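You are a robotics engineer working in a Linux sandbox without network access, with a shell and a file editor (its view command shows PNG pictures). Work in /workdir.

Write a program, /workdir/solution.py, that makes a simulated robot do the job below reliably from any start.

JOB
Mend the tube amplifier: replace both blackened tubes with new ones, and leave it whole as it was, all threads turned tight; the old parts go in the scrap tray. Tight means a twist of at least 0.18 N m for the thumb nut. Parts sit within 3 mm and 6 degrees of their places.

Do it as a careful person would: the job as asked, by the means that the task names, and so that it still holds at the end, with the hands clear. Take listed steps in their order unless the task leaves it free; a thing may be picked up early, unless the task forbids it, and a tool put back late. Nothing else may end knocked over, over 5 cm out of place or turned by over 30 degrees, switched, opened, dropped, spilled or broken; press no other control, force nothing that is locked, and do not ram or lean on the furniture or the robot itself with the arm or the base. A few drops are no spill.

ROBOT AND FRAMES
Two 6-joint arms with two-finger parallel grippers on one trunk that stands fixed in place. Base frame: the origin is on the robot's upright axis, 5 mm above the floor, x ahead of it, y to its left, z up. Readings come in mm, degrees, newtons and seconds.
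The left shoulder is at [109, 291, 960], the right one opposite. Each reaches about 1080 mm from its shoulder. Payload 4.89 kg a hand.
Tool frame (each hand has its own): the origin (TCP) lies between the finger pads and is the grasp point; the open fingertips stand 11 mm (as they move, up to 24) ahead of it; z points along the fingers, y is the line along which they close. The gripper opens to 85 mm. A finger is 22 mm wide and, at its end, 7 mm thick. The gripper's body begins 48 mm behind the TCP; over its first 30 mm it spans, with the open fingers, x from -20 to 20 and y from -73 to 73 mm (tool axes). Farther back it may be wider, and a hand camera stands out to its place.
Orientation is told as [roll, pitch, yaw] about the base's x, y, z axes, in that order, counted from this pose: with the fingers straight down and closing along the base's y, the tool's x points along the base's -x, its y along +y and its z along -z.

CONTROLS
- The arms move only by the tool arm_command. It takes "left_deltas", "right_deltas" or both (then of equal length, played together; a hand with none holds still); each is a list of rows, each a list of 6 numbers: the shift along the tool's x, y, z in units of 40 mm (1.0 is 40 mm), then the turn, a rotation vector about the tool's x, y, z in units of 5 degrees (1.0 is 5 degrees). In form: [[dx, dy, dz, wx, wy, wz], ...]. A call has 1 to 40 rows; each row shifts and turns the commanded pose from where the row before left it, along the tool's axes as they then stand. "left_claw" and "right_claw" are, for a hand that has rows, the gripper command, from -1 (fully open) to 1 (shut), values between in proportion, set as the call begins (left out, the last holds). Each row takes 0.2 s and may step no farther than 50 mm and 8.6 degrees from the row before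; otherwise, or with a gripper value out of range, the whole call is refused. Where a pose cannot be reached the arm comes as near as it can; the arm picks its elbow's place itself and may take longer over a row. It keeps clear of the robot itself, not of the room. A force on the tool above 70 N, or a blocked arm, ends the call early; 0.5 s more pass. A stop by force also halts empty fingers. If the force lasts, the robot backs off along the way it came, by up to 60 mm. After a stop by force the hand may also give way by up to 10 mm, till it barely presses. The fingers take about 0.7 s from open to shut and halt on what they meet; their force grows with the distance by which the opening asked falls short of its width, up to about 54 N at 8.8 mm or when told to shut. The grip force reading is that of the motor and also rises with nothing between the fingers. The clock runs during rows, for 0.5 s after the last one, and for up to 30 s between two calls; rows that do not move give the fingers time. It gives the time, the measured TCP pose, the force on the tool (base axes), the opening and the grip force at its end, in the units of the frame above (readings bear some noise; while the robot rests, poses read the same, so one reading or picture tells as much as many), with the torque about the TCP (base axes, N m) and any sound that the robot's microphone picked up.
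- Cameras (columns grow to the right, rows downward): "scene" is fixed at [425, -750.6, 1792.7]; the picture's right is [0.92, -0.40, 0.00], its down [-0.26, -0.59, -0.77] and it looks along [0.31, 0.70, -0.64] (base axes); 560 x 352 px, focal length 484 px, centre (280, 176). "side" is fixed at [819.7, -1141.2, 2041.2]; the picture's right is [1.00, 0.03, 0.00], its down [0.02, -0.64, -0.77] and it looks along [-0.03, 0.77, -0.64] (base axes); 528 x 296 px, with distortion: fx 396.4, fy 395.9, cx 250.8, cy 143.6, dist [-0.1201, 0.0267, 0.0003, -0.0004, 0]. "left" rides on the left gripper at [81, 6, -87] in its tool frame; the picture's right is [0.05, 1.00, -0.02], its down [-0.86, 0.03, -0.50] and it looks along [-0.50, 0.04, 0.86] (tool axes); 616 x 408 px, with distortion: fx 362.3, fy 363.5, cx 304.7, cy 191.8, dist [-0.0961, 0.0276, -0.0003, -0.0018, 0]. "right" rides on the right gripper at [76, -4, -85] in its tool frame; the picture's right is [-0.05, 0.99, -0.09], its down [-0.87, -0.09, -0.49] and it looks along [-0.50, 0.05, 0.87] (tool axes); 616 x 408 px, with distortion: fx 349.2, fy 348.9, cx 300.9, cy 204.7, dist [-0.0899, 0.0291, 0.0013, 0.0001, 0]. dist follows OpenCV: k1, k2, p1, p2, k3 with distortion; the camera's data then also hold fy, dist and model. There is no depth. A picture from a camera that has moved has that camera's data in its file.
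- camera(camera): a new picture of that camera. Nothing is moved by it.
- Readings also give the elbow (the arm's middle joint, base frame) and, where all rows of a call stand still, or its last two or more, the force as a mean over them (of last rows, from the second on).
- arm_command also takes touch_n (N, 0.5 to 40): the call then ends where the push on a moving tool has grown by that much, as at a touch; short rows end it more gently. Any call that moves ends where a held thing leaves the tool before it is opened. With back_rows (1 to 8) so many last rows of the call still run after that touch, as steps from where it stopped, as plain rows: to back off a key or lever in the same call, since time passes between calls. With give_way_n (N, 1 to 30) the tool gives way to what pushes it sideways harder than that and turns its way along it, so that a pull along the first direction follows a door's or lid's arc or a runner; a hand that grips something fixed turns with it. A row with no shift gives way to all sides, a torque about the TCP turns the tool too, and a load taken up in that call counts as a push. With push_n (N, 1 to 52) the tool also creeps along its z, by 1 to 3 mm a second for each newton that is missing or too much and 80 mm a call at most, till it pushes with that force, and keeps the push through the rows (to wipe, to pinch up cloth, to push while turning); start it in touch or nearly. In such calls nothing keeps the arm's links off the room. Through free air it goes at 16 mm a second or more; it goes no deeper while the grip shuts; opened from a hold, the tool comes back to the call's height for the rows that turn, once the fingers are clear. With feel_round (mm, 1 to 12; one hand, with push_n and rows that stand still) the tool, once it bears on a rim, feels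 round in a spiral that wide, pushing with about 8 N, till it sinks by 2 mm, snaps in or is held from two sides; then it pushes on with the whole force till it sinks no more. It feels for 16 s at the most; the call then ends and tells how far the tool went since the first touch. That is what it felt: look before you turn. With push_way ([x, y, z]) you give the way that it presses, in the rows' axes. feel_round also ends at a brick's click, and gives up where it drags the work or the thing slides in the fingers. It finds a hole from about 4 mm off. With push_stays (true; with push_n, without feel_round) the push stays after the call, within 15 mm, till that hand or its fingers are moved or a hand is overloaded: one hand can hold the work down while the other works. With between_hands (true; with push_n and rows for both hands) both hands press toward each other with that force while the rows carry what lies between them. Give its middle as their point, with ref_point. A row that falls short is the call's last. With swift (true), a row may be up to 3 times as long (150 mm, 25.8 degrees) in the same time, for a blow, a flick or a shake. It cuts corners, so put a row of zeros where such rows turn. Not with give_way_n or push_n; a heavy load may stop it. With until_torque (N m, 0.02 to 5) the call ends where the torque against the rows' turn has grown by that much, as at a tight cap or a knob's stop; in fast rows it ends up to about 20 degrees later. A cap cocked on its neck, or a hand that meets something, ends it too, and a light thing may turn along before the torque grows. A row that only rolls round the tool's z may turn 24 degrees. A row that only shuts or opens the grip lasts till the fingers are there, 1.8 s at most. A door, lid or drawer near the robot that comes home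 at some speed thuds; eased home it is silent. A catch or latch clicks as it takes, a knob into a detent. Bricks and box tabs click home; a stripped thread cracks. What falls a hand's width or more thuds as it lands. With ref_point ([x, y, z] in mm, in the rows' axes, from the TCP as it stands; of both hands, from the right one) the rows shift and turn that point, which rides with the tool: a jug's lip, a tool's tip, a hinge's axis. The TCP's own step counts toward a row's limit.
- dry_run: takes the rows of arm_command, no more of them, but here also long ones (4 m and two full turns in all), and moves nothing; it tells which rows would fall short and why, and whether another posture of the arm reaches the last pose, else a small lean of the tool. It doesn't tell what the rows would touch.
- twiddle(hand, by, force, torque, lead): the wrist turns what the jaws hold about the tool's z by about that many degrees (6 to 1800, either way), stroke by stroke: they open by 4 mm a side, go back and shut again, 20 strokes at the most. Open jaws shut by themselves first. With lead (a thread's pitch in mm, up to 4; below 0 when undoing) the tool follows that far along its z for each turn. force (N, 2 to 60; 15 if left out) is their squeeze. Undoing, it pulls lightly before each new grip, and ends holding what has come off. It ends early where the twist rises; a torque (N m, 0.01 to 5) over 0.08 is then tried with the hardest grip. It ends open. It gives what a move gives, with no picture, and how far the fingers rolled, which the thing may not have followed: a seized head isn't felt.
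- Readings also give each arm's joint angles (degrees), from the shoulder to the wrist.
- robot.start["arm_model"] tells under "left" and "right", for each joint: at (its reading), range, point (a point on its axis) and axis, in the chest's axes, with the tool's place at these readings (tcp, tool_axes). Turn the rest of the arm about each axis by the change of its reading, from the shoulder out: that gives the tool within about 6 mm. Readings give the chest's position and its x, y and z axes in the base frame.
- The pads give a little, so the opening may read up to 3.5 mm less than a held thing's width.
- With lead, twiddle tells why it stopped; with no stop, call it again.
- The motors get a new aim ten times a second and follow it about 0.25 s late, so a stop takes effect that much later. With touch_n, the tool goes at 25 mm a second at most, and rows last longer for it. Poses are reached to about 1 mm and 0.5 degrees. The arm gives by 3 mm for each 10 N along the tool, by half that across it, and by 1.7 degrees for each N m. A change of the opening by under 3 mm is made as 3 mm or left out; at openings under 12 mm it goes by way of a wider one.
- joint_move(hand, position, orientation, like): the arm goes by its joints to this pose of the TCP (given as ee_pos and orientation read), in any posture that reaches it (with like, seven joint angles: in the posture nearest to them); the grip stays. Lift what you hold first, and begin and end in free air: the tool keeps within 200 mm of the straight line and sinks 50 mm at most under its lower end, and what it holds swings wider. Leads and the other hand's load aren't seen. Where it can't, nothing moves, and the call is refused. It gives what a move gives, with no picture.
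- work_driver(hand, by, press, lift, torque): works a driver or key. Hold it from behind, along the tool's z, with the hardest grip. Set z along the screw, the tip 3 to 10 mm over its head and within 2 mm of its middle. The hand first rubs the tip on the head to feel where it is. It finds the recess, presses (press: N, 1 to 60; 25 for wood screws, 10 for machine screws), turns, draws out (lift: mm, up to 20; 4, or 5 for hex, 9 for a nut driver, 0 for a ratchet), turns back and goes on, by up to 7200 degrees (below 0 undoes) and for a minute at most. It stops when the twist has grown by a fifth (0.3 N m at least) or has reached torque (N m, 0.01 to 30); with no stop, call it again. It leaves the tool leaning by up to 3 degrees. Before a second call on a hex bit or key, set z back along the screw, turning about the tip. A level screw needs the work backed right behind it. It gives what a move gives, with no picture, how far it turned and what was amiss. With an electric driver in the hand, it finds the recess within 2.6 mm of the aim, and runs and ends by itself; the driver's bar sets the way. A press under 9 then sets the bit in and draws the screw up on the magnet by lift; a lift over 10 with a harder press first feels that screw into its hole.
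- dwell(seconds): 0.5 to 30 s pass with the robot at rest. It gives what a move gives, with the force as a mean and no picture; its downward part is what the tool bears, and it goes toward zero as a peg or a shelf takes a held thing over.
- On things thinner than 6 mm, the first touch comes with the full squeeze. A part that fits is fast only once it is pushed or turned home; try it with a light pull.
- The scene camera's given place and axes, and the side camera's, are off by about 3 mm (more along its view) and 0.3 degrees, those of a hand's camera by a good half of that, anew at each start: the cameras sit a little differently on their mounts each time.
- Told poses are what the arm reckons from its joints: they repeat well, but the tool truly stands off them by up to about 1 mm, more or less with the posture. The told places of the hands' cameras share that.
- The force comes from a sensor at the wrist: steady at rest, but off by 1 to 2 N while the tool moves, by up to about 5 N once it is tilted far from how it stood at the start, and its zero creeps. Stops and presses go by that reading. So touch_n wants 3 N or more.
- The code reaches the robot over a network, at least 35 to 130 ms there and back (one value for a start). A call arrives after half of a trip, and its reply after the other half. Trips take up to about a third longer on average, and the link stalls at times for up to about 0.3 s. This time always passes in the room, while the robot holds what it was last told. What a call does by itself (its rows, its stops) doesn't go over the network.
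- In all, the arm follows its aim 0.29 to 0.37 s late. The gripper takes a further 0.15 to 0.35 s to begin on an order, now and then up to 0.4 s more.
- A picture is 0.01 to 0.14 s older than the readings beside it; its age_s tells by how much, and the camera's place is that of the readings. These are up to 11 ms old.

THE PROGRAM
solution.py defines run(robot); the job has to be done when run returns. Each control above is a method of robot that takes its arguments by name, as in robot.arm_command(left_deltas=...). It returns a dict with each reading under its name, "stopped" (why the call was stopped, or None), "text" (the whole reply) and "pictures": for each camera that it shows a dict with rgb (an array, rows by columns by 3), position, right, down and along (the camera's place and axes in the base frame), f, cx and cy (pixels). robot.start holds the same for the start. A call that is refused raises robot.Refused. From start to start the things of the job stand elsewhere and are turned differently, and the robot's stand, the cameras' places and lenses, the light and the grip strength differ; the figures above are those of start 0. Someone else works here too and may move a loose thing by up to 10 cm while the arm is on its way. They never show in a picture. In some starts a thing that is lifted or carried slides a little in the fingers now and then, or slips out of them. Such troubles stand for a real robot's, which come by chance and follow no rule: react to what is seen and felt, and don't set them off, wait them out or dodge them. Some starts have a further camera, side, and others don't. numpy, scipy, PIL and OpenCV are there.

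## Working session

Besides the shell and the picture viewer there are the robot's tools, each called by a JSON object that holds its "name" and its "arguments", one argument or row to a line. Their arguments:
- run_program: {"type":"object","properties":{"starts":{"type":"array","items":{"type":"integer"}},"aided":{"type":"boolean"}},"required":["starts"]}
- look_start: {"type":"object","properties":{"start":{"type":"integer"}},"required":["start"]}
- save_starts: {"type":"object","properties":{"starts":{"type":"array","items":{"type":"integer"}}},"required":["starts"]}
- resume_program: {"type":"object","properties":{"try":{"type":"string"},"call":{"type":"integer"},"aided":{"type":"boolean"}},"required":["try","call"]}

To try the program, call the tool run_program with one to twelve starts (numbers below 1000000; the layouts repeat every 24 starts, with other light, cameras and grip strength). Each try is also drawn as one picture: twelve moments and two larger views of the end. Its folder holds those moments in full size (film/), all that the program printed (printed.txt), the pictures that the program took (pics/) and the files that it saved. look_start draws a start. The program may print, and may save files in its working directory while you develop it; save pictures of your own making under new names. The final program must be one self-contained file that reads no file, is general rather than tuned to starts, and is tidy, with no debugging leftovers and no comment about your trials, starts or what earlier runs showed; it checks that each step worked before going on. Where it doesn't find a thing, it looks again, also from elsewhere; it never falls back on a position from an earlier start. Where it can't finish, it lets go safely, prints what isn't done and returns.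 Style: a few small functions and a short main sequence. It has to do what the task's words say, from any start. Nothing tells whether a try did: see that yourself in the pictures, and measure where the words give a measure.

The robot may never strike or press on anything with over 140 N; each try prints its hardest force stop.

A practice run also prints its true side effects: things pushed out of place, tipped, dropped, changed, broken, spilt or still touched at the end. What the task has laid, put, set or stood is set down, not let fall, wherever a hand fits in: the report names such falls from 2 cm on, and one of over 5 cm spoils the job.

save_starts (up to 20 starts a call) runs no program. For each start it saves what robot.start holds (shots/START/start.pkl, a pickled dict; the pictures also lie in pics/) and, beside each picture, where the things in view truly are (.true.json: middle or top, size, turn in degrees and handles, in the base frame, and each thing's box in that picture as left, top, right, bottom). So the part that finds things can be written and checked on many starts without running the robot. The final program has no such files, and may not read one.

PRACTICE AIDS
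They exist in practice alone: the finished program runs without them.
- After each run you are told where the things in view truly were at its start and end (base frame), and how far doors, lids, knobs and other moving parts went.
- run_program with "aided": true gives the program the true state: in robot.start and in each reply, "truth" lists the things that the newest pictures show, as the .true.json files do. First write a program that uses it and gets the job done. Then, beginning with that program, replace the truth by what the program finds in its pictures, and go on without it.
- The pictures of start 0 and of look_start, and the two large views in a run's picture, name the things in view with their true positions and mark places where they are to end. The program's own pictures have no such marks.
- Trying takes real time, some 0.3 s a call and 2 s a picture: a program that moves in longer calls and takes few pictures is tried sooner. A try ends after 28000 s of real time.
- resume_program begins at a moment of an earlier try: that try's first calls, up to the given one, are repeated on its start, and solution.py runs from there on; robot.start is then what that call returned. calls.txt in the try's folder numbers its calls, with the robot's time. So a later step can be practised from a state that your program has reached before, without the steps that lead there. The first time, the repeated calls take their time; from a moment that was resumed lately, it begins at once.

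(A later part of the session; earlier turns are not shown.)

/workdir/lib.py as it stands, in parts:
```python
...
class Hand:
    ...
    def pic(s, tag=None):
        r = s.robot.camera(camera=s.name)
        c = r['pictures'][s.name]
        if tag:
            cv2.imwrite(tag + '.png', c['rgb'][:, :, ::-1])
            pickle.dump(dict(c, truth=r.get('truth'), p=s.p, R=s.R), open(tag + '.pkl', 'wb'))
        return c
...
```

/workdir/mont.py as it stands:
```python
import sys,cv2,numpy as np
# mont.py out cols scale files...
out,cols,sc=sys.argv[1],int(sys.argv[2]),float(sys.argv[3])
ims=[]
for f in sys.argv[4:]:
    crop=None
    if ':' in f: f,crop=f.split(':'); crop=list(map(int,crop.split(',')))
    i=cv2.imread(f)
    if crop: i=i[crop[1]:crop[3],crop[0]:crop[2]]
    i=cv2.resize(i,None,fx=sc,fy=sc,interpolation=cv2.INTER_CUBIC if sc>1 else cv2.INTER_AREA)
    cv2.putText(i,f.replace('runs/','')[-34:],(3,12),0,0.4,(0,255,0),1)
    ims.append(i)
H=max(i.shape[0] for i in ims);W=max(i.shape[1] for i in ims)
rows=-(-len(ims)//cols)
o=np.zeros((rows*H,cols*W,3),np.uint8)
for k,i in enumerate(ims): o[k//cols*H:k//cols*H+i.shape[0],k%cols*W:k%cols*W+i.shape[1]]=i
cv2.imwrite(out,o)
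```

View /workdir/v/a.png

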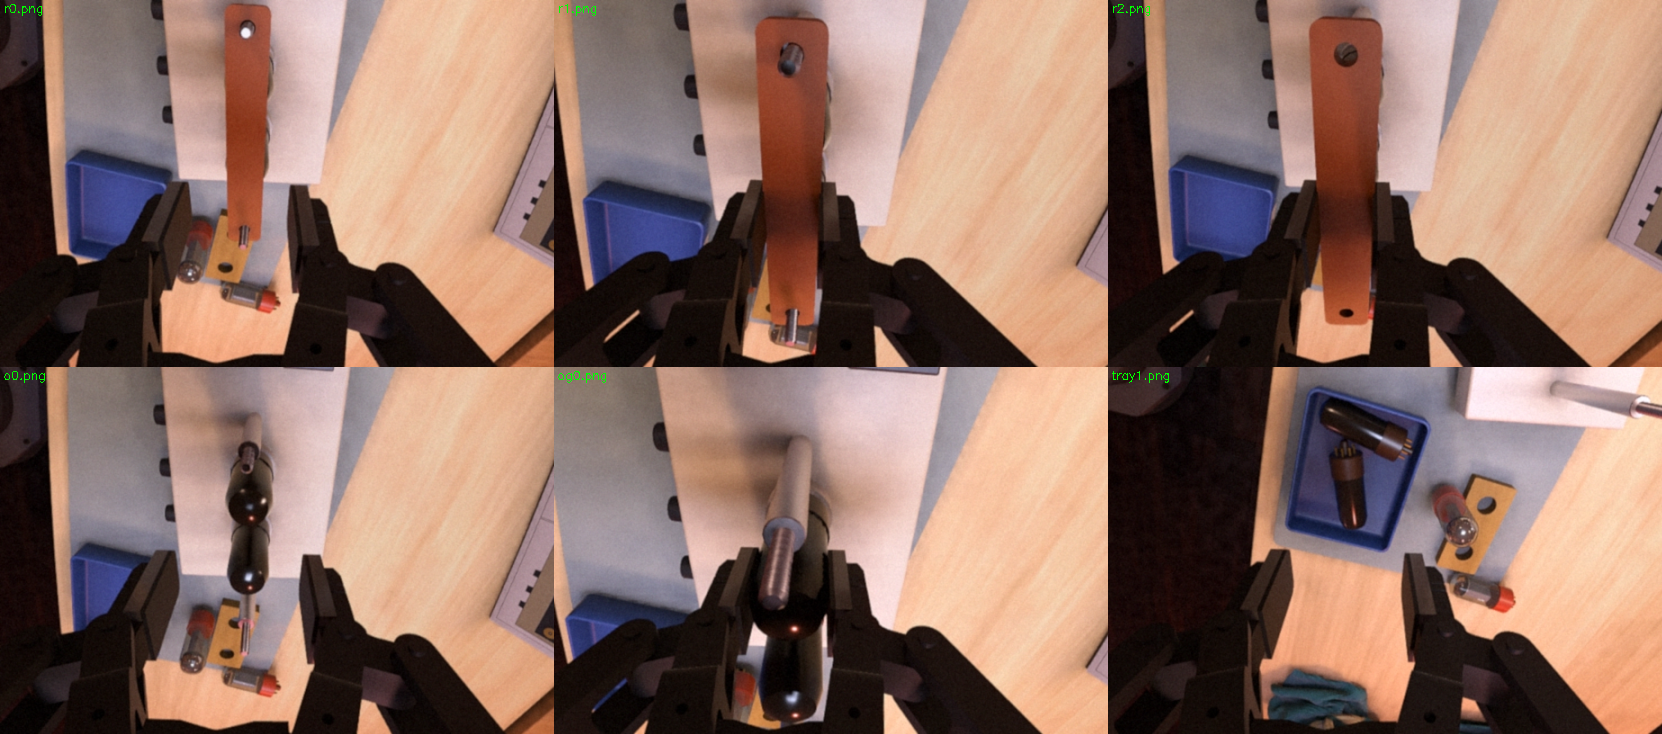

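```bash
cd /workdir; ls runs; cd runs/008*; head -27 printed.txt | cut -c1-170;  python3 ../../mont.py ../../v/a.png 3 0.7 holder.png holder2.png holder3.png
```

```text
002_start0
003_start0
004_start0
005_start0
006_start0
008_start0
ret t 484.4 left p [843.5 258.3 907. ] o [0.1, -0.1, -73.0] F [ 1.  -0.5  0.3] T [0.05 0.15 0.02] w 21.6 g 31.9 stop None
 t 486.2 left p [843.1 259.4 956.3] o [0.1, -0.1, -73.0] F [0.3 0.2 0. ] T [-0.02  0.03  0.01] w 21.6 g 31.2 stop None
 t 493.8 left p [799.8 640.6 758.6] o [0.0, 0.3, -0.1] F [ 0.4 -0.4  0.7] T [0.09 0.04 0.01] w 21.2 g 31.3 stop stopped in row 11 (left hand): the force on the tool chang
grip [835.8 282.4 870.1] [-0.3, -0.5, -73.2] F [0.6 0.2 0.9] T [-0.02  0.07  0.01]  
twist [835.8 282.4 870.1] [-0.3, -0.5, -75.6] F [ 0.5 -0.6  0.5] T [0.09 0.09 0.14]  
twist [835.8 282.4 870.1] [-0.3, -0.5, -78.6] F [-0.6 -1.2  0.7] T [ 0.16 -0.09  0.18]  
twist [835.8 283.  870. ] [-0.2, -0.4, -70.5] F [0.1 1.1 1.1] T [ 0.1   0.11 -0.17]  
twist [835.8 283.  870. ] [-0.1, -0.4, -67.5] F [0.5 0.  0.6] T [ 0.06  0.08 -0.1 ]  
twist [835.8 282.9 870. ] [-0.1, -0.4, -72.5] F [ 0.7 -0.5  0.4] T [0.06 0.09 0.14]  
pull [835.8 282.9 870. ] [-0.1, -0.4, -72.8] F [  1.1  -0.9 -14.9] T [0.06 0.   0.14]  
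rock [838.6 283.9 871.5] [-2.1, -0.3, -72.9] F [ -4.3  -1.6 -16.4] T [ 0.36 -0.65  0.  ]  
rock [833.5 282.4 871.3] [1.5, -0.3, -72.8] F [  5.6   1.7 -15.3] T [-0.15  0.66  0.02]  
rock [838.  283.4 872.2] [-2.1, -0.3, -73.0] F [ -5.1  -1.6 -13.5] T [ 0.11 -0.53  0.04]  
rock [833.8 282.  871.8] [1.5, -0.4, -72.9] F [  6.    0.9 -12.5] T [-0.22  0.85  0.01]  
rock [835.1 282.3 871.4] [0.3, -0.3, -72.8] F [ -3.    1.2 -14.7] T [ 0.02 -0.19  0.05]  
       [([835.0, 283.0, 839.0], -76.0, 0), ([850.0, 233.0, 839.0], -74.0, 0)]
pull [836.1 282.5 900.1] [0.0, -0.1, -72.9] F [-0.2 -0.7 -0.5] T [ 0.09 -0.02  0.01] pop 
       [([836.0, 283.0, 867.0], -76.0, 0), ([850.0, 233.0, 839.0], -74.0, 0)]
above [836.  282.  885.8] [-0.1, -0.1, -51.4] F [-0.1 -0.2 -0.2] T [ 0.04 -0.01  0.02]  
       [([836.0, 283.0, 853.0], -55.0, 0), ([850.0, 233.0, 839.0], -74.0, 0)]
push [835.8 282.5 882.9] [-0.1, -0.1, -51.4] F [ 1.  -0.4  0.5] T [0.08 0.16 0.04]  
push [835.9 282.4 880.1] [-0.1, -0.1, -51.4] F [ 1.1 -0.4 -0.1] T [0.05 0.16 0.02]  
push [835.7 282.1 877.4] [-0.1, -0.1, -51.4] F [0.3 0.1 0. ] T [-0.02  0.05  0.01]  
push [835.6 282.  873.9] [-0.1, -0.1, -51.4] F [ 0.4 -0.7 -0.5] T [0.09 0.07 0.02]  
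push [835.7 282.  872.7] [-0.1, -0.1, -51.4] F [ 0.4 -0.7  3.9] T [0.11 0.09 0.02]  
push [835.6 282.1 872.6] [0.1, -0.3, -51.4] F [ 0.9 -1.3  7.3] T [0.09 0.04 0.01]  
       [([836.0, 283.0, 840.0], -55.0, 0), ([850.0, 233.0, 839.0], -74.0, 0)]
```

View /workdir/v/a.png

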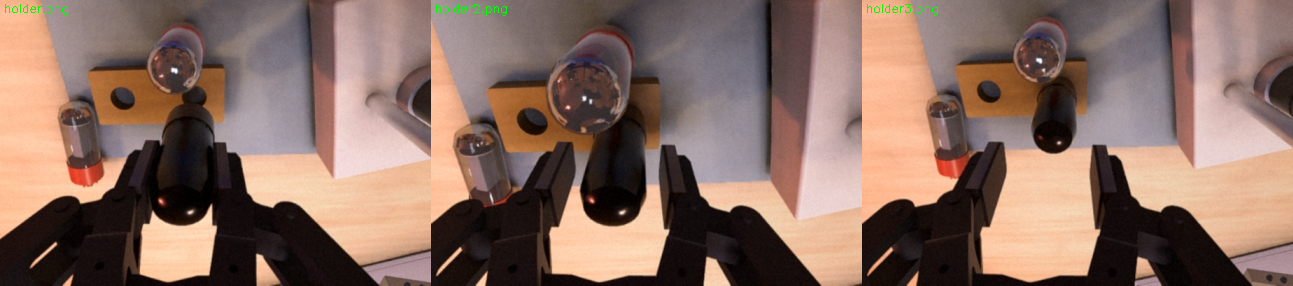

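```bash
cd /workdir
mkdir -p src; cat > src/a_geo.py <<'E'
"""Mend the tube amplifier: open it, swap both blackened tubes and close it again.

Lengths are in mm and angles in degrees.  A pose is a 4 x 4 matrix in the base frame.
"""
from itertools import combinations, product

import cv2
import numpy as np
from scipy import ndimage
from scipy.optimize import least_squares
from scipy.spatial.transform import Rotation

X, Y, Z = np.eye(3)


class Trouble(Exception):
    """A step did not work out."""


# ---------------------------------------------------------------- geometry

def unit(v):
    return v / np.linalg.norm(v, axis=-1, keepdims=True)


def shift(x=0.0, y=0.0, z=0.0):
    pose = np.eye(4)
    pose[:3, 3] = x, y, z
    return pose


def turn(axis, angle):
    pose = np.eye(4)
    pose[:3, :3] = cv2.Rodrigues(np.radians(angle) * np.asarray(axis, float))[0]
    return pose


def frame(origin, y, z):
    """The pose at origin with this z axis, and its y axis as near to y as can be."""
    z = unit(z)
    x = unit(np.cross(y, z))
    pose = shift(*origin)
    pose[:3, :3] = np.column_stack([x, np.cross(z, x), z])
    return pose


def level(x, y, z, yaw=0.0):
    return shift(x, y, z) @ turn(Z, yaw)


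def inv(pose):
    return np.linalg.inv(pose)


def at(pose, points=(0.0, 0.0, 0.0)):
    """Points of a pose's frame in the base frame; without points, its origin."""
    return np.asarray(points, float) @ pose[:3, :3].T + pose[:3, 3]


def bearing(v):
    return np.degrees(np.arctan2(v[1], v[0]))


def apart(a, b):
    return np.linalg.norm(at(a) - at(b))


def nudged(pose, step):
    """The pose after a shift (step[:3]) and a turn (step[3:6]) along its own axes."""
    return pose @ shift(*step[:3]) @ turn(step[3:6], 1.0)


def step_between(a, b):
    change = inv(a) @ b
    return np.r_[at(change), Rotation.from_matrix(change[:3, :3]).as_rotvec(degrees=True)]


FINGERS_DOWN = turn(Y, 180)

E
cat > src/b_arm.py <<'E'

# ---------------------------------------------------------------- arm model

ARM_BASE = np.array([60.0, 420.0, 960.0])     # of the left arm; the right one mirrors it
ARM_LENGTH, WRIST_ASIDE, WRIST_LINK, HAND_LENGTH = 815.0, 134.0, 100.0, 242.2
ROLL_LIMIT = 171.0
MIRROR = {"left": np.eye(4), "right": np.diag([1.0, -1.0, 1.0, 1.0])}


def posture_of(side, pose):
    """A tool pose as (swing of the arm, wrist's reach, wrist's height, pitch, side lean, roll)."""
    pose = MIRROR[side] @ pose @ MIRROR[side]
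    wrist = at(pose, [0, 0, -HAND_LENGTH]) - ARM_BASE
    swing = bearing(wrist) + np.degrees(np.arcsin(min(1.0, WRIST_ASIDE / np.hypot(*wrist[:2]))))
    back = turn(Z, -swing)
    local, wrist = back @ pose, at(back, wrist)
    pitch, lean = np.arctan2(local[0, 2], -local[2, 2]), np.arcsin(np.clip(local[1, 2], -1, 1))
    roll = np.arctan2(-local[1, 0], local[1, 1])
    return np.array([swing, wrist[0] - WRIST_LINK * np.cos(pitch), wrist[2] - WRIST_LINK * np.sin(pitch),
                     *np.degrees([pitch, lean, roll])])


def wrist_of(posture):
    swing, reach, height, pitch = posture[:4]
    return level(*ARM_BASE, swing) @ shift(reach, -WRIST_ASIDE, height) @ turn(Y, -pitch)


def pose_of(side, posture):
    hand = wrist_of(posture) @ shift(WRIST_LINK) @ turn(X, posture[4]) @ turn(Z, posture[5])
    return MIRROR[side] @ hand @ FINGERS_DOWN @ shift(z=HAND_LENGTH) @ MIRROR[side]


def reaches(side, pose):
    swing, reach, height, pitch, lean, roll = posture_of(side, pose)
    return (250 < np.hypot(reach, height) < ARM_LENGTH and -50 < pitch < 85 and abs(lean) < 62
            and abs(roll) < ROLL_LIMIT)


def fingertip(width):
    """How far the fingertips stand ahead of the TCP at this opening."""
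    return np.sqrt(57.5 ** 2 - (width / 2 - 5.5) ** 2) - 33.2


def beads(start, end, radius, count):
    """A row of balls (x, y, z, radius)."""
    return np.linspace([*start, radius], [*end, radius], count)


def placed(pose, balls):
    return np.column_stack([at(pose, balls[:, :3]), balls[:, 3]])


def hand_balls(width):
    """Balls that fill the gripper and its camera, in the tool frame."""
    tip, pad = fingertip(width), width / 2
    rows = [beads((0, 0, -105), (0, 0, -262), 43, 7), beads((50, 0, -120), (88, 0, -104), 25, 3),
            beads((0, -45, -75), (0, 45, -75), 21, 6)]
    for x, y in product((-1, 0, 1), (-1, 1)):
        rows += [beads((8 * x, y * (pad + 3.7), tip - 3), (8 * x, y * (pad + 3.7), tip - 35), 3.7, 7),
                 beads((5 * x, y * (pad + 5), tip - 16), (7 * x, y * (pad + 10), tip - 38), 4, 4),
                 beads((12 * x, y * (pad + 8), tip - 45), (12 * x, y * 14, -75), 7.5, 3),
                 beads((6 * x, y * (pad + 25), tip - 51), (3 * x, y * 62, -76), 8, 4)]
    return np.vstack(rows)


def arm_balls(side, posture):
    """Balls that fill the wrist and the end of the forearm, in the base frame."""
    wrist = wrist_of(posture)
    links = np.vstack([beads((-20, 0, 0), (100, 0, 0), 42, 5), beads((0, 0, 0), (0, 145, 0), 42, 6)])
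    slope = np.degrees(np.arctan2(posture[2], posture[1])
                       - np.arccos(min(1.0, np.hypot(*posture[1:3]) / ARM_LENGTH)))
    forearm = wrist @ turn(Y, posture[3] - slope)
    return placed(MIRROR[side], np.vstack([placed(wrist, links),
                                           placed(forearm, beads((0, 127, 0), (-240, 127, 0), 42, 8))]))


def block(pose, low, high, radius=0.0):
    """A solid: the box between two corners in a pose's frame, grown by a radius."""
    low, high = np.array(low, float), np.array(high, float)
    return inv(pose @ shift(*(low + high) / 2)), (high - low) / 2, radius


def clearance(balls, solids):
    """The least gap between the balls and the solids."""
    least = np.inf
    for into, half, radius in solids:
        beyond = np.abs(at(into, balls[:, :3])) - half
        gaps = np.linalg.norm(np.maximum(beyond, 0), axis=1) + np.minimum(beyond.max(axis=1), 0)
        least = min(least, (gaps - balls[:, 3]).min() - radius)
    return least

E
cat > src/c_hand.py <<'E'

# ---------------------------------------------------------------- moving a hand

STILL = np.zeros(6)


class Hand:
    """One arm with its gripper and camera, and its latest readings."""

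    def __init__(self, robot, side):
        self.robot, self.side = robot, side
        self.lens_error = np.zeros(6)
        self.load = np.empty((0, 4))
        self.read(robot.start)

    def read(self, reply):
        side = self.side
        self.pose = shift(*reply[side + "_ee_pos"])
        self.pose[:3, :3] = Rotation.from_euler("xyz", reply[side + "_orientation"], degrees=True).as_matrix()
        self.pose = self.pose @ FINGERS_DOWN
        self.force, self.torque = np.array(reply[side + "_wrist_force"]), np.array(reply[side + "_wrist_torque"])
        self.width, self.squeeze = reply[side + "_width"], reply[side + "_grip_force"]
        self.stopped, self.heard = reply["stopped"] or "", str(reply.get("heard", ""))

    def play(self, steps, width=None, **options):
        """Run steps (mm and degrees along the tool's axes) till they end or are stopped."""
        rows = (np.reshape(steps, (-1, 6)) / [40, 40, 40, 5, 5, 5]).tolist()
        if width is not None:
            options[self.side + "_claw"] = float(np.clip(1 - width / 42.5, -1, 1))
        for first in range(0, len(rows), 40):
            self.read(self.robot.arm_command(**{self.side + "_deltas": rows[first:first + 40]}, **options))
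            if self.stopped:
                break

    def follow(self, poses, **options):
        self.play([step_between(a, b) for a, b in zip([self.pose, *poses], poses)], **options)

    def move(self, goal, stride=30.0, **options):
        """Go straight to a pose, by at most stride a row."""
        step = step_between(self.pose, goal)
        count = int(max(np.linalg.norm(step[:3]) / stride, np.linalg.norm(step[3:]) / 7)) + 1
        self.follow([nudged(self.pose, step * (i + 1) / count) for i in range(count)], **options)

    def settle(self, goal, within=0.3):
        """Take out what is left between the tool and a pose."""
        for _ in range(4):
            step = step_between(self.pose, goal)
            if np.linalg.norm(step[:3]) < within and np.linalg.norm(step[3:]) < within:
                break
            self.move(goal, 10)

    def rise(self, height, stride=20.0, **options):
        self.move(shift(z=height) @ self.pose, stride, **options)

    def grip(self, width):
        self.play([STILL], width)

    def look(self):
        return Picture(self.robot.camera(camera=self.side)["pictures"][self.side], self.lens_error)

    def balls(self, pose, width):
        tool = placed(pose, np.vstack([hand_balls(width), self.load]))
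        return np.vstack([tool, arm_balls(self.side, posture_of(self.side, pose))])

    def route(self, goal, lifts):
        """Poses that lead to the goal, with the wrist raised by lifts after the start and before the end."""
        start, end = posture_of(self.side, self.pose), posture_of(self.side, goal)
        stops = [start, start.copy(), end.copy(), end]
        for stop, lift in zip(stops[1:3], lifts):
            stop[2] += lift
            stop[1] = min(stop[1], np.sqrt(ARM_LENGTH ** 2 - stop[2] ** 2))
        poses = []
        for a, b in zip(stops, stops[1:]):
            probes = [pose_of(self.side, posture) for posture in np.linspace(a, b, 6)]
            steps = 5 * np.array([step_between(p, q) for p, q in zip(probes, probes[1:])])
            count = max(np.linalg.norm(steps[:, :3], axis=1).max() / 36, np.linalg.norm(steps[:, 3:], axis=1).max() / 8)
            poses += [pose_of(self.side, posture) for posture in np.linspace(a, b, int(count + 0.999) + 1)[1:]]
        return poses or [goal]

    def travel(self, goal, solids, width=None):
        """Go to a pose by the lowest route that keeps clear of the solids."""
        span = max(self.width, width or 0)
        room = [clearance(self.balls(pose, span), solids) - 2 for pose in (self.pose, goal)]
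        for lifts in sorted(product((0, 30, 70, 120, 180, 260), repeat=2), key=sum):
            poses = self.route(goal, lifts)
            halves = [nudged(a, step_between(a, b) / 2) for a, b in zip([self.pose, *poses], poses)]
            if all(clearance(self.balls(pose, span), solids)
                   > min(18, room[0] + apart(pose, self.pose) / 20, room[1] + apart(pose, goal) / 20)
                   for pose in halves + poses):
                self.follow(poses, width=width)
                if self.stopped:
                    raise Trouble(self.stopped)
                return
        raise Trouble("there is no clear way for the %s hand" % self.side)

E
cat > src/d_pic.py <<'E'

# ---------------------------------------------------------------- pictures

class Picture:
    """A camera's picture with the geometry to measure in it."""

    def __init__(self, shot, lens_error=STILL):
        self.rgb = cv2.GaussianBlur(np.asarray(shot["rgb"], np.float32), (0, 0), 0.7)
        self.told = frame(shot["position"], np.array(shot["down"]), np.array(shot["along"]))
        self.pose = nudged(self.told, lens_error)
        self.matrix = np.array([[shot["f"], 0, shot["cx"]], [0, shot.get("fy", shot["f"]), shot["cy"]], [0, 0, 1]])
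        self.dist = np.array(shot.get("dist", np.zeros(5)), float)

    def pixels(self, points):
        local = at(inv(self.pose), points)
        depth = np.maximum(local[..., 2], 1.0)
        x, y = local[..., 0] / depth, local[..., 1] / depth
        k1, k2, p1, p2, k3 = self.dist
        r2 = np.minimum(x * x + y * y, 2.0)
        radial = 1 + r2 * (k1 + r2 * (k2 + r2 * k3)) + np.clip(2 * (p1 * y + p2 * x), -0.1, 0.1)
        bent = np.stack([x * radial + p2 * r2, y * radial + p1 * r2], axis=-1)
        return bent * self.matrix.diagonal()[:2] + self.matrix[:2, 2]

    def sample(self, pixels):
        """The colours at these pixels; NaN outside the picture."""
        places = [pixels[..., 1], pixels[..., 0]]
        return np.stack([ndimage.map_coordinates(self.rgb[..., c], places, order=1, cval=np.nan)
                         for c in range(3)], axis=-1)

    def colours(self, points):
        return self.sample(self.pixels(points))

    def plan(self, centre, span, cell):
        """The points of a level square grid round centre, and the colours seen at them."""
        ticks = np.arange(-span, span + cell / 2, cell)
        grid = np.stack(np.meshgrid(ticks, ticks, [0.0], indexing="ij"), axis=-1)[:, :, 0] + centre
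        return grid, self.colours(grid)


def brightness(rgb):
    return np.log(rgb.mean(axis=-1) + 12)


def warmth(rgb):
    return np.log((rgb[..., 0] + 25) / (rgb[..., 2] + 25))


def redness(rgb):
    return np.log((rgb[..., 0] + 20) / (rgb[..., 1] + 20))


def blur(values, sigma):
    """A Gaussian mean that leaves out NaN."""
    known = np.isfinite(values)
    total, weight = (cv2.GaussianBlur(a.astype(np.float32), (0, 0), sigma) for a in (np.where(known, values, 0), known))
    return np.where(known, total / np.maximum(weight, 1e-6), np.nan)


def spots(picture, centre, span, radius, feature, count):
    """The places at centre's height where a patch of this radius stands out most by a feature."""
    cell = radius / 6
    grid, rgb = picture.plan(centre, span, cell)
    values = feature(rgb)
    contrast = np.nan_to_num(blur(values, 3.2) - blur(values, 7.0))
    peaks = (contrast == ndimage.maximum_filter(contrast, 11)) & (contrast > 0.03)
    return grid[peaks][np.argsort(-contrast[peaks])[:count]]


def lattice(xs, ys, zs):
    return np.array(list(product(xs, ys, zs)), float)

E
cat > dev.py <<'E'
import glob,pickle,json,os,sys
for f in sorted(glob.glob('/workdir/src/[a-y]_*.py')): exec(compile(open(f).read(),f,'exec'))
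np.set_printoptions(precision=2,suppress=True,linewidth=170)
def ld(f): return pickle.load(open(f,'rb'))
def shots(): return sorted(map(int,os.listdir('/workdir/shots')))
def canvas(pic,k=2): return cv2.resize(np.clip(pic.rgb,0,255).astype(np.uint8)[:,:,::-1],None,fx=k,fy=k,interpolation=cv2.INTER_CUBIC)
def dots(im,pic,pts,col=(0,255,0),k=2,r=1):
    for u in pic.pixels(np.reshape(pts,(-1,3))):
        if np.abs(u).max()<5000: cv2.circle(im,(int((u[0]+.5)*k*16-8),int((u[1]+.5)*k*16-8)),int(r*16),col,-1,cv2.LINE_AA,4)
def tile(ims,cols,out):
    H=max(i.shape[0] for i in ims);W=max(i.shape[1] for i in ims)
    o=np.zeros((-(-len(ims)//cols)*H,cols*W,3),np.uint8)
    for k,i in enumerate(ims): o[k//cols*H:k//cols*H+i.shape[0],k%cols*W:k%cols*W+i.shape[1]]=i
    cv2.imwrite(out,o)
def tri(obs):
    r=least_squares(lambda p:np.concatenate([pic.pixels(p)-u for pic,u in obs]),[850,250,830.]); return r.x,np.abs(r.fun).max()
E
cat > t1.py <<'E'
from dev import *
d=ld('shots/0/start.pkl')
class R: start=d
for s in ('left','right'):
    h=Hand(R,s); q=posture_of(s,h.pose); print(q,d[s+'_joint angles'],np.abs(pose_of(s,q)-h.pose).max())
    P=h.pose@turn([.3,.5,.8],70); q=posture_of(s,P); print(q,np.abs(pose_of(s,q)-P).max())
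A=level(843.3,258,898.7,17)
p1=Picture(ld('runs/003_start0/top.pkl')); p2=Picture(ld('runs/003_start0/front.pkl')); p3=Picture(ld('runs/005_start0/top.pkl')); p4=Picture(ld('runs/005_start0/front.pkl'));p5=Picture(ld('runs/004_start0/nut0.pkl'))
f=lambda x,y,ox=0,oy=0,k=1.3:np.array([(x-ox)/k,(y-oy)/k])
for o in ([(p1,f(1351,714,801,530)),(p2,f(577,240)),(p3,f(578,716,0,530)),(p5,f(415,133,k=1.2))],
          [(p1,f(1460,672,801,530)),(p2,f(700,220)),(p3,f(703,666,0,530)),(p5,f(533,74,k=1.2))],
          [(p1,f(1419,802,801,530)),(p2,f(620,272)),(p3,f(652,810,0,530)),(p5,f(500,237,k=1.2))],
          [(p1,f(1056,600,801,530)),(p2,f(213,72)),(p3,f(236,580,0,530))],
          [(p1,f(1441,616,801,530)),(p2,f(721,103)),(p3,f(675,604,0,530))]):
    p,e=tri(o); print(at(inv(A),p),e)
p6=Picture(ld('runs/006_start0/sock17.pkl'));p7=Picture(ld('runs/006_start0/sockn.pkl'))
a,e=tri([(p6,f(313,776,0,530)),(p7,f(1075,781,801,530))]);b,e=tri([(p6,f(425,779,0,530)),(p7,f(1239,786,801,530))]);print(a,b,np.linalg.norm(a-b))
E
python3 t1.py
```

```text
[ 20.86 362.82 433.2    0.    -0.   -20.86] [-20.9, -3.9, 0.0, 92.6, 88.6, 90.0, -20.9] 2.220446049250313e-16
[ 16.2  541.67 440.77 -38.24   9.04 -71.43] 2.2737367544323206e-13
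[-22.69 392.05 467.6    0.     0.    22.69] [22.7, 0.3, 0.0, 83.5, 83.8, 90.0, 22.7] 5.684341886080802e-14
[-17.73 546.83 474.89 -38.03  -9.99  72.65] 4.547473508864641e-13
[-14.83  95.72 -54.37] 4.692748232387714
[-45.34 151.07 -53.37] 1.0839800601433893
[ 43.06 152.42 -54.01] 2.470213257825918
[ -65.31  -89.9  -111.36] 3.4169769518294757
[ -65.75  161.46 -109.44] 0.3630979208356848
[854.69 220.84 805.38] [839.41 270.42 805.58] 51.87733193305953
```

```bash
cd /workdir
cat > src/e_find.py <<'E'

# ---------------------------------------------------------------- the amplifier

# The amplifier's frame has its origin in the middle of the cage's top and y toward the transformers.
# Its measures are nominal: all of them are multiplied by the scale that is measured between the nuts.
STUD_Y, SOCKET_Y = 60.5, 26.0
NUT_RADIUS, NUT_HEIGHT = 13.0, 12.6
CAGE_WIDTH, CAGE_LENGTH, CAGE_HEIGHT = 54.4, 157.0, 104.7
MAT_DEPTH = 155.0


def spot_amplifier(picture):
    """Roughly where two brass nuts sit on a dark cage over a pale chassis: (merit, pose)."""
    cage = lattice([-14, 0, 14], np.linspace(-36, 36, 7), [0, -25])
    transformers = lattice([-30, 30], [112, 124, 136], [-58, -75])
    chassis = np.vstack([lattice([-56, 56], np.linspace(-75, 75, 6), [-110]), lattice([-40, 40], [-88, 160], [-125])])
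    best = (0.0, None)
    for height in (890, 915, 940):
        found = spots(picture, [750, 150, height], 800, NUT_RADIUS * 1.2, lambda c: warmth(c) + brightness(c), 60)
        for a, b in product(found, repeat=2):
            if not 1.8 * STUD_Y < np.linalg.norm(a - b) < 2.2 * STUD_Y:
                continue
            pose = frame((a + b) / 2 - NUT_HEIGHT * Z, a - b, Z)
            nuts, dark = picture.colours(np.array([a, b])), picture.colours(at(pose, cage))
            irons, pale = (brightness(picture.colours(at(pose, part))) for part in (transformers, chassis))
            shade, pale = np.percentile(brightness(dark), 85), np.percentile(np.nan_to_num(pale), 60)
            signs = [warmth(nuts).min() - warmth(dark).mean(), brightness(nuts).min() - shade,
                     pale - shade, pale - np.percentile(np.nan_to_num(irons, nan=shade), 75)]
            merit = np.prod(np.clip(signs, 0, 1)) * (1.0 if height == 915 else 0.6)
            if merit > best[0]:
                best = (merit, pose)
    return best

E
cat > t2.py <<'E'
from dev import *
import time
for s in shots():
    d=ld(f'shots/{s}/start.pkl'); T=json.load(open(f'shots/{s}/pics/000_scene.true.json'))['things'][0]
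    o=f'{s:3d}'
    for c in ('scene','side','left','right'):
        t=time.time(); m,p=spot_amplifier(Picture(d['pictures'][c]))
        o+=f' | {m:.2f} '+(f"{np.linalg.norm((at(p)-T['centre'])[:2]):4.0f} {(bearing(p[:,0])-T['yaw']+90)%360-180:4.0f}" if p is not None else '         ')
    print(o, round(time.time()-t,1))
E
python3 t2.py
```

```text
  0 | 0.46  653   57 | 0.12  648   39 | 0.01  207   50 | 0.15  563  111 0.5
  1 | 0.60  545   48 | 0.00  953 -109 | 0.08   24 -168 | 0.08  544  138 0.6
  2 | 0.02    6   -0 | 0.07  469  -24 | 0.17   53  -53 | 0.06  548  147 0.6
  4 | 0.03  374   84 | 0.09    5    0 | 0.00  231   98 | 0.03   61  146 0.6
  5 | 0.10  309   83 | 0.05  357   98 | 0.04  476   60 | 0.05  536   90 0.6
  6 | 0.13  484   33 | 0.08  364   89 | 0.04  188  127 | 0.01  577  110 0.5
  9 | 0.12  676   26 | 0.10  678  -88 | 0.11  365   11 | 0.15  544  125 0.6
 10 | 0.15  358   81 | 0.31  749   88 | 0.11  322   54 | 0.01  528 -165 0.6
 11 | 0.02  435  141 | 0.04  672  -33 | 0.07   46 -177 | 0.15  522  121 0.6
 12 | 0.03  301  117 | 0.11  376   85 | 0.00  397   36 | 0.10  549  128 0.6
 13 | 0.01  165 -126 | 0.08  376   60 | 0.02  252   45 | 0.00           0.5
 14 | 0.11  328   93 | 0.07  307  112 | 0.02  404   33 | 0.07  521  113 0.6
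 15 | 0.17  686  -43 | 0.14  415  126 | 0.03  284  125 | 0.14  575  138 0.6
 16 | 0.10  568   41 | 0.09  389   77 | 0.01  161 -122 | 0.06  454  110 0.5
 17 | 0.13  336   78 | 0.04  114 -117 | 0.12    7 -170 | 0.04   14    8 0.6
 18 | 0.08    5    2 | 0.05   92    4 | 0.06  300   90 | 0.05  571  138 0.6
 19 | 0.12   56  120 | 0.08    6    1 | 0.20  325   -8 | 0.34  468  116 0.5
 24 | 0.30  684 -112 | 0.02  729   63 | 0.00  164 -125 | 0.02  512  129 0.5
 26 | 0.02    8    1 | 0.02  377  147 | 0.00  332   47 | 0.14  576  168 0.5
 35 | 0.10  169   74 | 0.41  594   27 | 0.02  452   61 | 0.02  540   89 0.5
 37 | 0.11  629   64 | 0.10  359  102 | 0.02  202  127 | 0.04  538  120 0.6
 38 | 0.23  697   55 | 0.36  721   84 | 0.01    7   -3 | 0.04  554  138 0.6
```

```bash
cd /workdir; cat > t3.py <<'E'
from dev import *
ims=[]
for s in shots():
    d=ld(f'shots/{s}/start.pkl'); T=json.load(open(f'shots/{s}/pics/000_scene.true.json'))['things'][0]
    p=Picture(d['pictures']['scene']); A=level(*T['centre'][:2],T['foot_top_z'][1],T['yaw']+90); k=T['size'][0]/157
    u=p.pixels(at(A,[0,20,-60])).astype(int)
    im=cv2.copyMakeBorder(d['pictures']['scene']['rgb'][:,:,::-1],60,60,60,60,0)[u[1]:u[1]+120,u[0]:u[0]+120]
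    ims.append(cv2.resize(im,None,fx=1.7,fy=1.7,interpolation=cv2.INTER_CUBIC))
    if s<20: print(s,*p.colours(at(A,k*np.array([[0,60.5,13],[0,-60.5,13],[0,0,0],[-50,-50,-105],[0,230,-155]]))).astype(int))
tile(ims,8,'v/a.png')
E
python3 t3.py
```

```text
0 [30 18 11] [55 37 14] [49 48 52] [212 205 192] [154 157 152]
1 [89 58 18] [109  75  27] [54 51 48] [154 142 122] [67 62 60]
2 [161 151  88] [145  96  44] [86 83 76] [161 143 107] [149 149 127]
4 [108  59  21] [128  76  27] [81 65 65] [252 230 196] [39 26 20]
5 [172  94  43] [152  74  32] [78 55 57] [240 195 180] [-9223372036854775808 -9223372036854775808 -9223372036854775808]
6 [123  76  32] [155 102  43] [75 65 60] [225 186 160] [78 65 64]
9 [128  92  45] [187 142  72] [81 77 81] [249 226 202] [84 78 83]
10 [127  66  52] [227 191 159] [112  72  75] [228 200 161] [-9223372036854775808 -9223372036854775808 -9223372036854775808]
11 [189 144  78] [179 111  63] [78 69 66] [225 195 153] [148 146 129]
12 [68 41 20] [97 64 27] [41 41 41] [150 138 119] [23 21 19]
13 [88 41 19] [73 32 18] [73 57 59] [231 171 145] [169 149 136]
14 [225 141 102] [199  92  60] [98 75 74] [189 161 153] [158 153 151]
15 [209 161  86] [206 120  59] [100  84  95] [190 163 160] [-9223372036854775808 -9223372036854775808 -9223372036854775808]
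16 [93 58 43] [117  74  51] [73 62 69] [211 178 164] [68 57 62]
17 [188  97  66] [200 127 102] [89 55 57] [199 167 148] [-9223372036854775808 -9223372036854775808 -9223372036854775808]
18 [202 147  55] [234 122  39] [88 76 72] [217 188 146] [192 187 172]
19 [107  58  49] [91 31 22] [72 54 56] [121 101  97] [-9223372036854775808 -9223372036854775808 -9223372036854775808]/workdir/t3.py:9: RuntimeWarning: invalid value encountered in cast
  if s<20: print(s,*p.colours(at(A,k*np.array([[0,60.5,13],[0,-60.5,13],[0,0,0],[-50,-50,-105],[0,230,-155]]))).astype(int))
```

View /workdir/v/a.png

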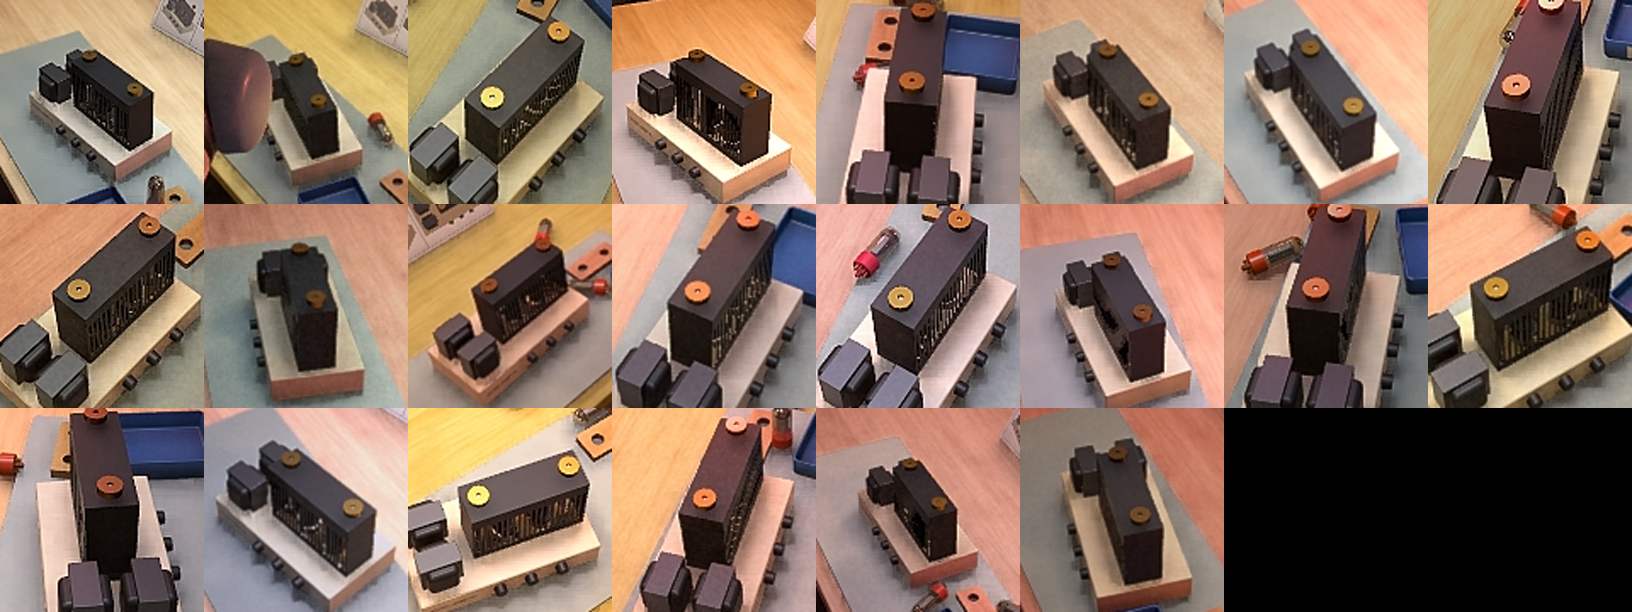

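```bash
cd /workdir; cat >> src/d_pic.py <<'E'

def box(width, length, low, high, x=0.0, y=0.0):
    """The corners of a box."""
    return lattice([x - width / 2, x + width / 2], [y - length / 2, y + length / 2], [low, high])


def ring(radius, z=0.0, count=24):
    angles = np.linspace(0, 2 * np.pi, count, endpoint=False)
    return np.column_stack([radius * np.cos(angles), radius * np.sin(angles), np.full(count, z)])


def contrast(picture, feature, parts, margin):
    """How clearly the silhouette of some convex parts stands out, by a feature, from a margin round it."""
    outlines = [picture.pixels(part) for part in parts]
    rim = int(margin * picture.matrix[0, 0] / np.linalg.norm(parts[0][0] - at(picture.pose))) + 2
    corners = np.vstack(outlines)
    low = np.clip(corners.min(axis=0) - rim - 1, 0, picture.rgb.shape[1::-1]).astype(int)
    high = np.clip(corners.max(axis=0) + rim + 2, 0, picture.rgb.shape[1::-1]).astype(int)
    if np.prod(high - low) < 0.6 * np.prod(np.ptp(corners, axis=0) + 2 * rim):
        return -1.0
    values = picture.layer(feature)[low[1]:high[1], low[0]:high[0]]
    inside = np.zeros(values.shape, np.uint8)
    for outline in outlines:
        cv2.fillConvexPoly(inside, cv2.convexHull(((outline - low) * 16).astype(np.int32)), 1, shift=4)
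    around = cv2.dilate(inside, np.ones((2 * rim + 1,) * 2, np.uint8)) - inside
    (mean, spread), (mean_around, spread_around) = (np.ravel(cv2.meanStdDev(values, mask=m)) for m in (inside, around))
    return (mean - mean_around) / np.sqrt(spread ** 2 + spread_around ** 2 + 0.02)


def climb(merit, pose, stride, angle, axes=(0, 1, 5)):
    """Improve a pose by ever smaller shifts and turns: (merit, pose)."""
    best = merit(pose)
    steps = np.diag([stride] * 3 + [angle] * 3)[list(axes)]
    for size in (1, 0.5, 0.25, 0.12):
        for _ in range(8):
            before = best
            for step in np.vstack([steps, -steps]) * size:
                value = merit(nudged(pose, step))
                if value > best:
                    best, pose = value, nudged(pose, step)
            if best == before:
                break
    return best, pose


def search(merit, places, stride, yaws):
    """The best level pose near each place, as (merit, pose), best first."""
    found = []
    for place in places:
        starts = sorted((level(*place, yaw) for yaw in yaws), key=merit)[-3:]
        found.append(max((climb(merit, start, stride, 10) for start in starts), key=lambda f: f[0]))
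    return sorted(found, key=lambda f: -f[0])

E
python3 - <<'E'
s=open('/workdir/src/d_pic.py').read()
s=s.replace('''
    def pixels(self''','''        self.layers = {}

    def layer(self, feature):
        if feature not in self.layers:
            self.layers[feature] = feature(self.rgb)
        return self.layers[feature]

    def pixels(self''')
s=s.replace('''def brightness(rgb):
    return np.log(rgb.mean(axis=-1) + 12)
''','''def darkness(rgb):
    return -np.log(np.maximum(rgb.max(axis=-1), 50) + 30)


def blueness(rgb):
    return np.log((rgb[..., 2] + 15) / (rgb[..., :2].mean(axis=-1) + 15))
''').replace("    contrast = np.nan_to_num(blur","    excess = np.nan_to_num(blur").replace("(contrast == ndimage.maximum_filter(contrast, 11)) & (contrast > 0.03)","(excess == ndimage.maximum_filter(excess, 11)) & (excess > 0.03)").replace("-contrast[peaks]","-excess[peaks]")
open('/workdir/src/d_pic.py','w').write(s)
s=open('/workdir/src/e_find.py').read()
s=s[:s.index('def spot_amp')]+'''def spot_amplifier(picture):
    """Rough poses of what looks like the dark cage with its transformers, as (merit, pose)."""
    parts = [box(CAGE_WIDTH, CAGE_LENGTH, -CAGE_HEIGHT, 0), box(46, 56, -105, -54, -30, 124),
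             box(46, 56, -105, -54, 30, 124)]

    def merit(pose):
        return contrast(picture, darkness, [at(pose, part) for part in parts], 15)

    middle = BENCH + (MAT_DEPTH - CAGE_HEIGHT / 2) * Z
    places = spots(picture, middle, 750, 80, darkness, 6) + CAGE_HEIGHT / 2 * Z
    return search(merit, places, 16, range(0, 360, 20))

'''
s=s.replace("MAT_DEPTH = 155.0\n","MAT_DEPTH = 155.0\nBENCH = np.array([750.0, 100.0, 750.0])      # the middle of the region that is searched, at a table's height\n")
open('/workdir/src/e_find.py','w').write(s)
E
sed -i "s/m,p=spot_amplifier(Picture(d\['pictures'\]\[c\]))/f=spot_amplifier(Picture(d['pictures'][c])); m,p=f[0]/; s/{m:.2f} /{m:.2f} {f[1][0]:.2f} /" t2.py; python3 t2.py
```

```text
  0 | 2.79 1.16   10   -2 | 2.61 1.18    8   -2 | 1.05 0.96  323   -7 | 0.81 0.80   29    0 0.4
  1 | 1.17 1.07  867    7 | 2.16 1.17    4    1 | 1.13 1.05    7    1 | 0.92 0.90  582  -79 0.4
  2 | 1.13 1.11  776 -164 | 2.22 1.13    3   -2 | 1.21 0.83   11   -3 | 1.03 0.85   24    3 0.5
  4 | 3.22 0.72    7    0 | 1.16 0.83  505 -128 | 1.06 0.88  362  -72 | 1.04 0.76    3    2 0.4
  5 | 0.82 0.74  905  -94 | 2.90 1.03    3   -1 | 0.93 0.63   12 -177 | 1.01 0.81   34   14 0.4
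  6 | 2.51 0.85    9   -1 | 1.38 1.11    1    0 | 2.04 0.83    2    0 | 0.89 0.72   72  -21 0.3
  9 | 2.41 1.31    7    0 | 1.20 1.17    9    0 | 0.97 0.89    8 -180 | 1.19 0.90   65   -4 0.5
 10 | 1.52 0.87    1    0 | 2.42 1.06   13   -2 | 1.96 0.98    2   -1 | 0.98 0.76  529   99 0.3
 11 | 1.58 1.09   11   -1 | 2.12 1.05    5   -1 | 0.87 0.84  426  -34 | 1.82 0.92   10   -5 0.5
 12 | 2.74 0.75   13    0 | 0.83 0.76  332 -172 | 1.21 1.18    8   -1 | 1.13 0.93  580  -94 0.3
 13 | 1.70 0.78   13    0 | 2.07 1.25   14   -5 | 1.04 0.92   14   -2 | 0.97 0.77  499 -101 0.4
 14 | 1.50 1.12    2   -0 | 2.50 1.40    9   -0 | 1.30 1.22    4    1 | 1.04 0.86  201  -45 0.3
 15 | 1.33 1.13    5   -1 | 1.65 1.13    3   -1 | 1.73 0.98    5   -0 | 0.85 0.84  604  -79 0.2
 16 | 2.65 1.02    4    0 | 1.16 1.15  705  170 | 1.25 1.09    4   -2 | 0.91 0.82   10   -2 0.4
 17 | 0.83 0.80  428 -126 | 1.67 1.10    8    2 | 1.16 0.89    8   -1 | 1.47 0.91    3   -2 0.4
 18 | 1.40 0.75    3    1 | 2.19 1.00   14    1 | 1.41 0.92    3   -1 | 1.36 0.95   84 -164 0.4
 19 | 1.04 0.88   21  170 | 2.14 1.13    7   -2 | 0.99 0.95   75   -6 | 1.15 1.00   36 -162 0.3
 24 | 2.19 1.32    3   -2 | 2.05 1.01    8   -2 | 1.33 1.26  437  -77 | 0.71 0.71  366  -15 0.5
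 26 | 1.38 1.04    8   -2 | 1.30 1.17    1    0 | 0.99 0.93    7   -3 | 1.04 0.91  148  -34 0.4
 35 | 1.12 0.91  455 -111 | 1.94 1.16   13   -6 | 0.94 0.81   21   -9 | 1.36 1.05   15   -5 0.4
 37 | 2.17 0.84    4   -2 | 1.35 0.85    9   -2 | 0.90 0.86  514  147 | 1.30 0.94  109  -34 0.4
 38 | 1.02 0.95   82 -165 | 2.25 2.20   14    0 | 1.33 0.87    3   -1 | 0.91 0.79   66  160 0.4
```

```bash
cd /workdir; python3 - <<'E'
s=open('/workdir/src/e_find.py').read()
s=s.replace("def spot_amplifier(picture):","def spot_amplifier(pictures):")
s=s.replace("return contrast(picture, darkness, [at(pose, part) for part in parts], 15)","return sum(max(0, contrast(p, darkness, [at(pose, part) for part in parts], 15)) for p in pictures)")
s=s.replace("places = spots(picture, middle, 750, 80, darkness, 6) + CAGE_HEIGHT / 2 * Z","places = np.vstack([spots(p, middle, 750, 80, darkness, 5) for p in pictures]) + CAGE_HEIGHT / 2 * Z")
open('/workdir/src/e_find.py','w').write(s)
E
cat > t2.py <<'E'
import dev
from dev import *
import time
for name,fn in (('50',darkness),('90',lambda rgb:-np.log(np.clip(rgb.mean(axis=-1),70,150)))):
  dev.darkness=fn
  o=''
  for s in shots():
    d=ld(f'shots/{s}/start.pkl'); T=json.load(open(f'shots/{s}/pics/000_scene.true.json'))['things'][0]
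    o+=f'{s:3d}'
    for cs in (('scene','left','right'),):
        t=time.time(); f=spot_amplifier([Picture(d['pictures'][c]) for c in cs]); m,p=f[0]
        m2=[x[0] for x in f if apart(x[1],p)>100][0]
        o+=f" {m:.2f} {m2:.2f} {np.linalg.norm((at(p)-T['centre'])[:2]):4.0f} {(bearing(p[:,0])-T['yaw']+90)%360-180:4.0f} |"
  print(name,o, round(time.time()-t,1))
E
python3 t2.py
```

```text
50   0 3.73 1.98    9   -2 |  1 3.25 1.76    8   -3 |  2 2.95 1.57    7   -2 |  4 5.35 1.17    6    0 |  5 4.08 1.22    4   -1 |  6 4.76 1.35    6   -2 |  9 2.79 2.06   66   -8 | 10 3.47 0.99    2   -1 | 11 4.20 1.58    9   -2 | 12 4.23 1.23   12    0 | 13 2.64 1.75   15    0 | 14 2.77 1.22    2    0 | 15 2.85 1.13    4   -1 | 16 4.55 1.54    3    0 | 17 3.74 1.35    3   -2 | 18 5.85 1.27    9    0 | 19 2.46 1.05   82  -14 | 24 3.22 1.65    3   -2 | 26 4.06 1.34    4   -1 | 35 3.57 1.38   11   -2 | 37 2.97 1.44    5   -2 | 38 3.39 0.95    9    0 | 2.1
90   0 3.68 1.87    9   -2 |  1 3.07 1.70    7   -3 |  2 2.84 1.42    7   -2 |  4 5.42 1.09    6    0 |  5 3.84 1.06    4   -1 |  6 4.72 1.22    6   -2 |  9 4.17 1.21    7   -1 | 10 3.66 0.95    1   -1 | 11 4.06 1.41    7   -1 | 12 3.76 1.14   12    0 | 13 2.52 1.71   11    0 | 14 1.86 1.12    4 -180 | 15 2.68 1.07    2    0 | 16 4.57 1.44    3    0 | 17 3.75 1.35    1   -1 | 18 5.57 1.14    9    0 | 19 2.41 1.75    9  177 | 24 3.27 1.23    3   -2 | 26 3.68 1.37    2   -1 | 35 3.45 1.29   11   -2 | 37 2.59 1.49    7    0 | 38 2.94 1.90    8    0 | 2.2
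```

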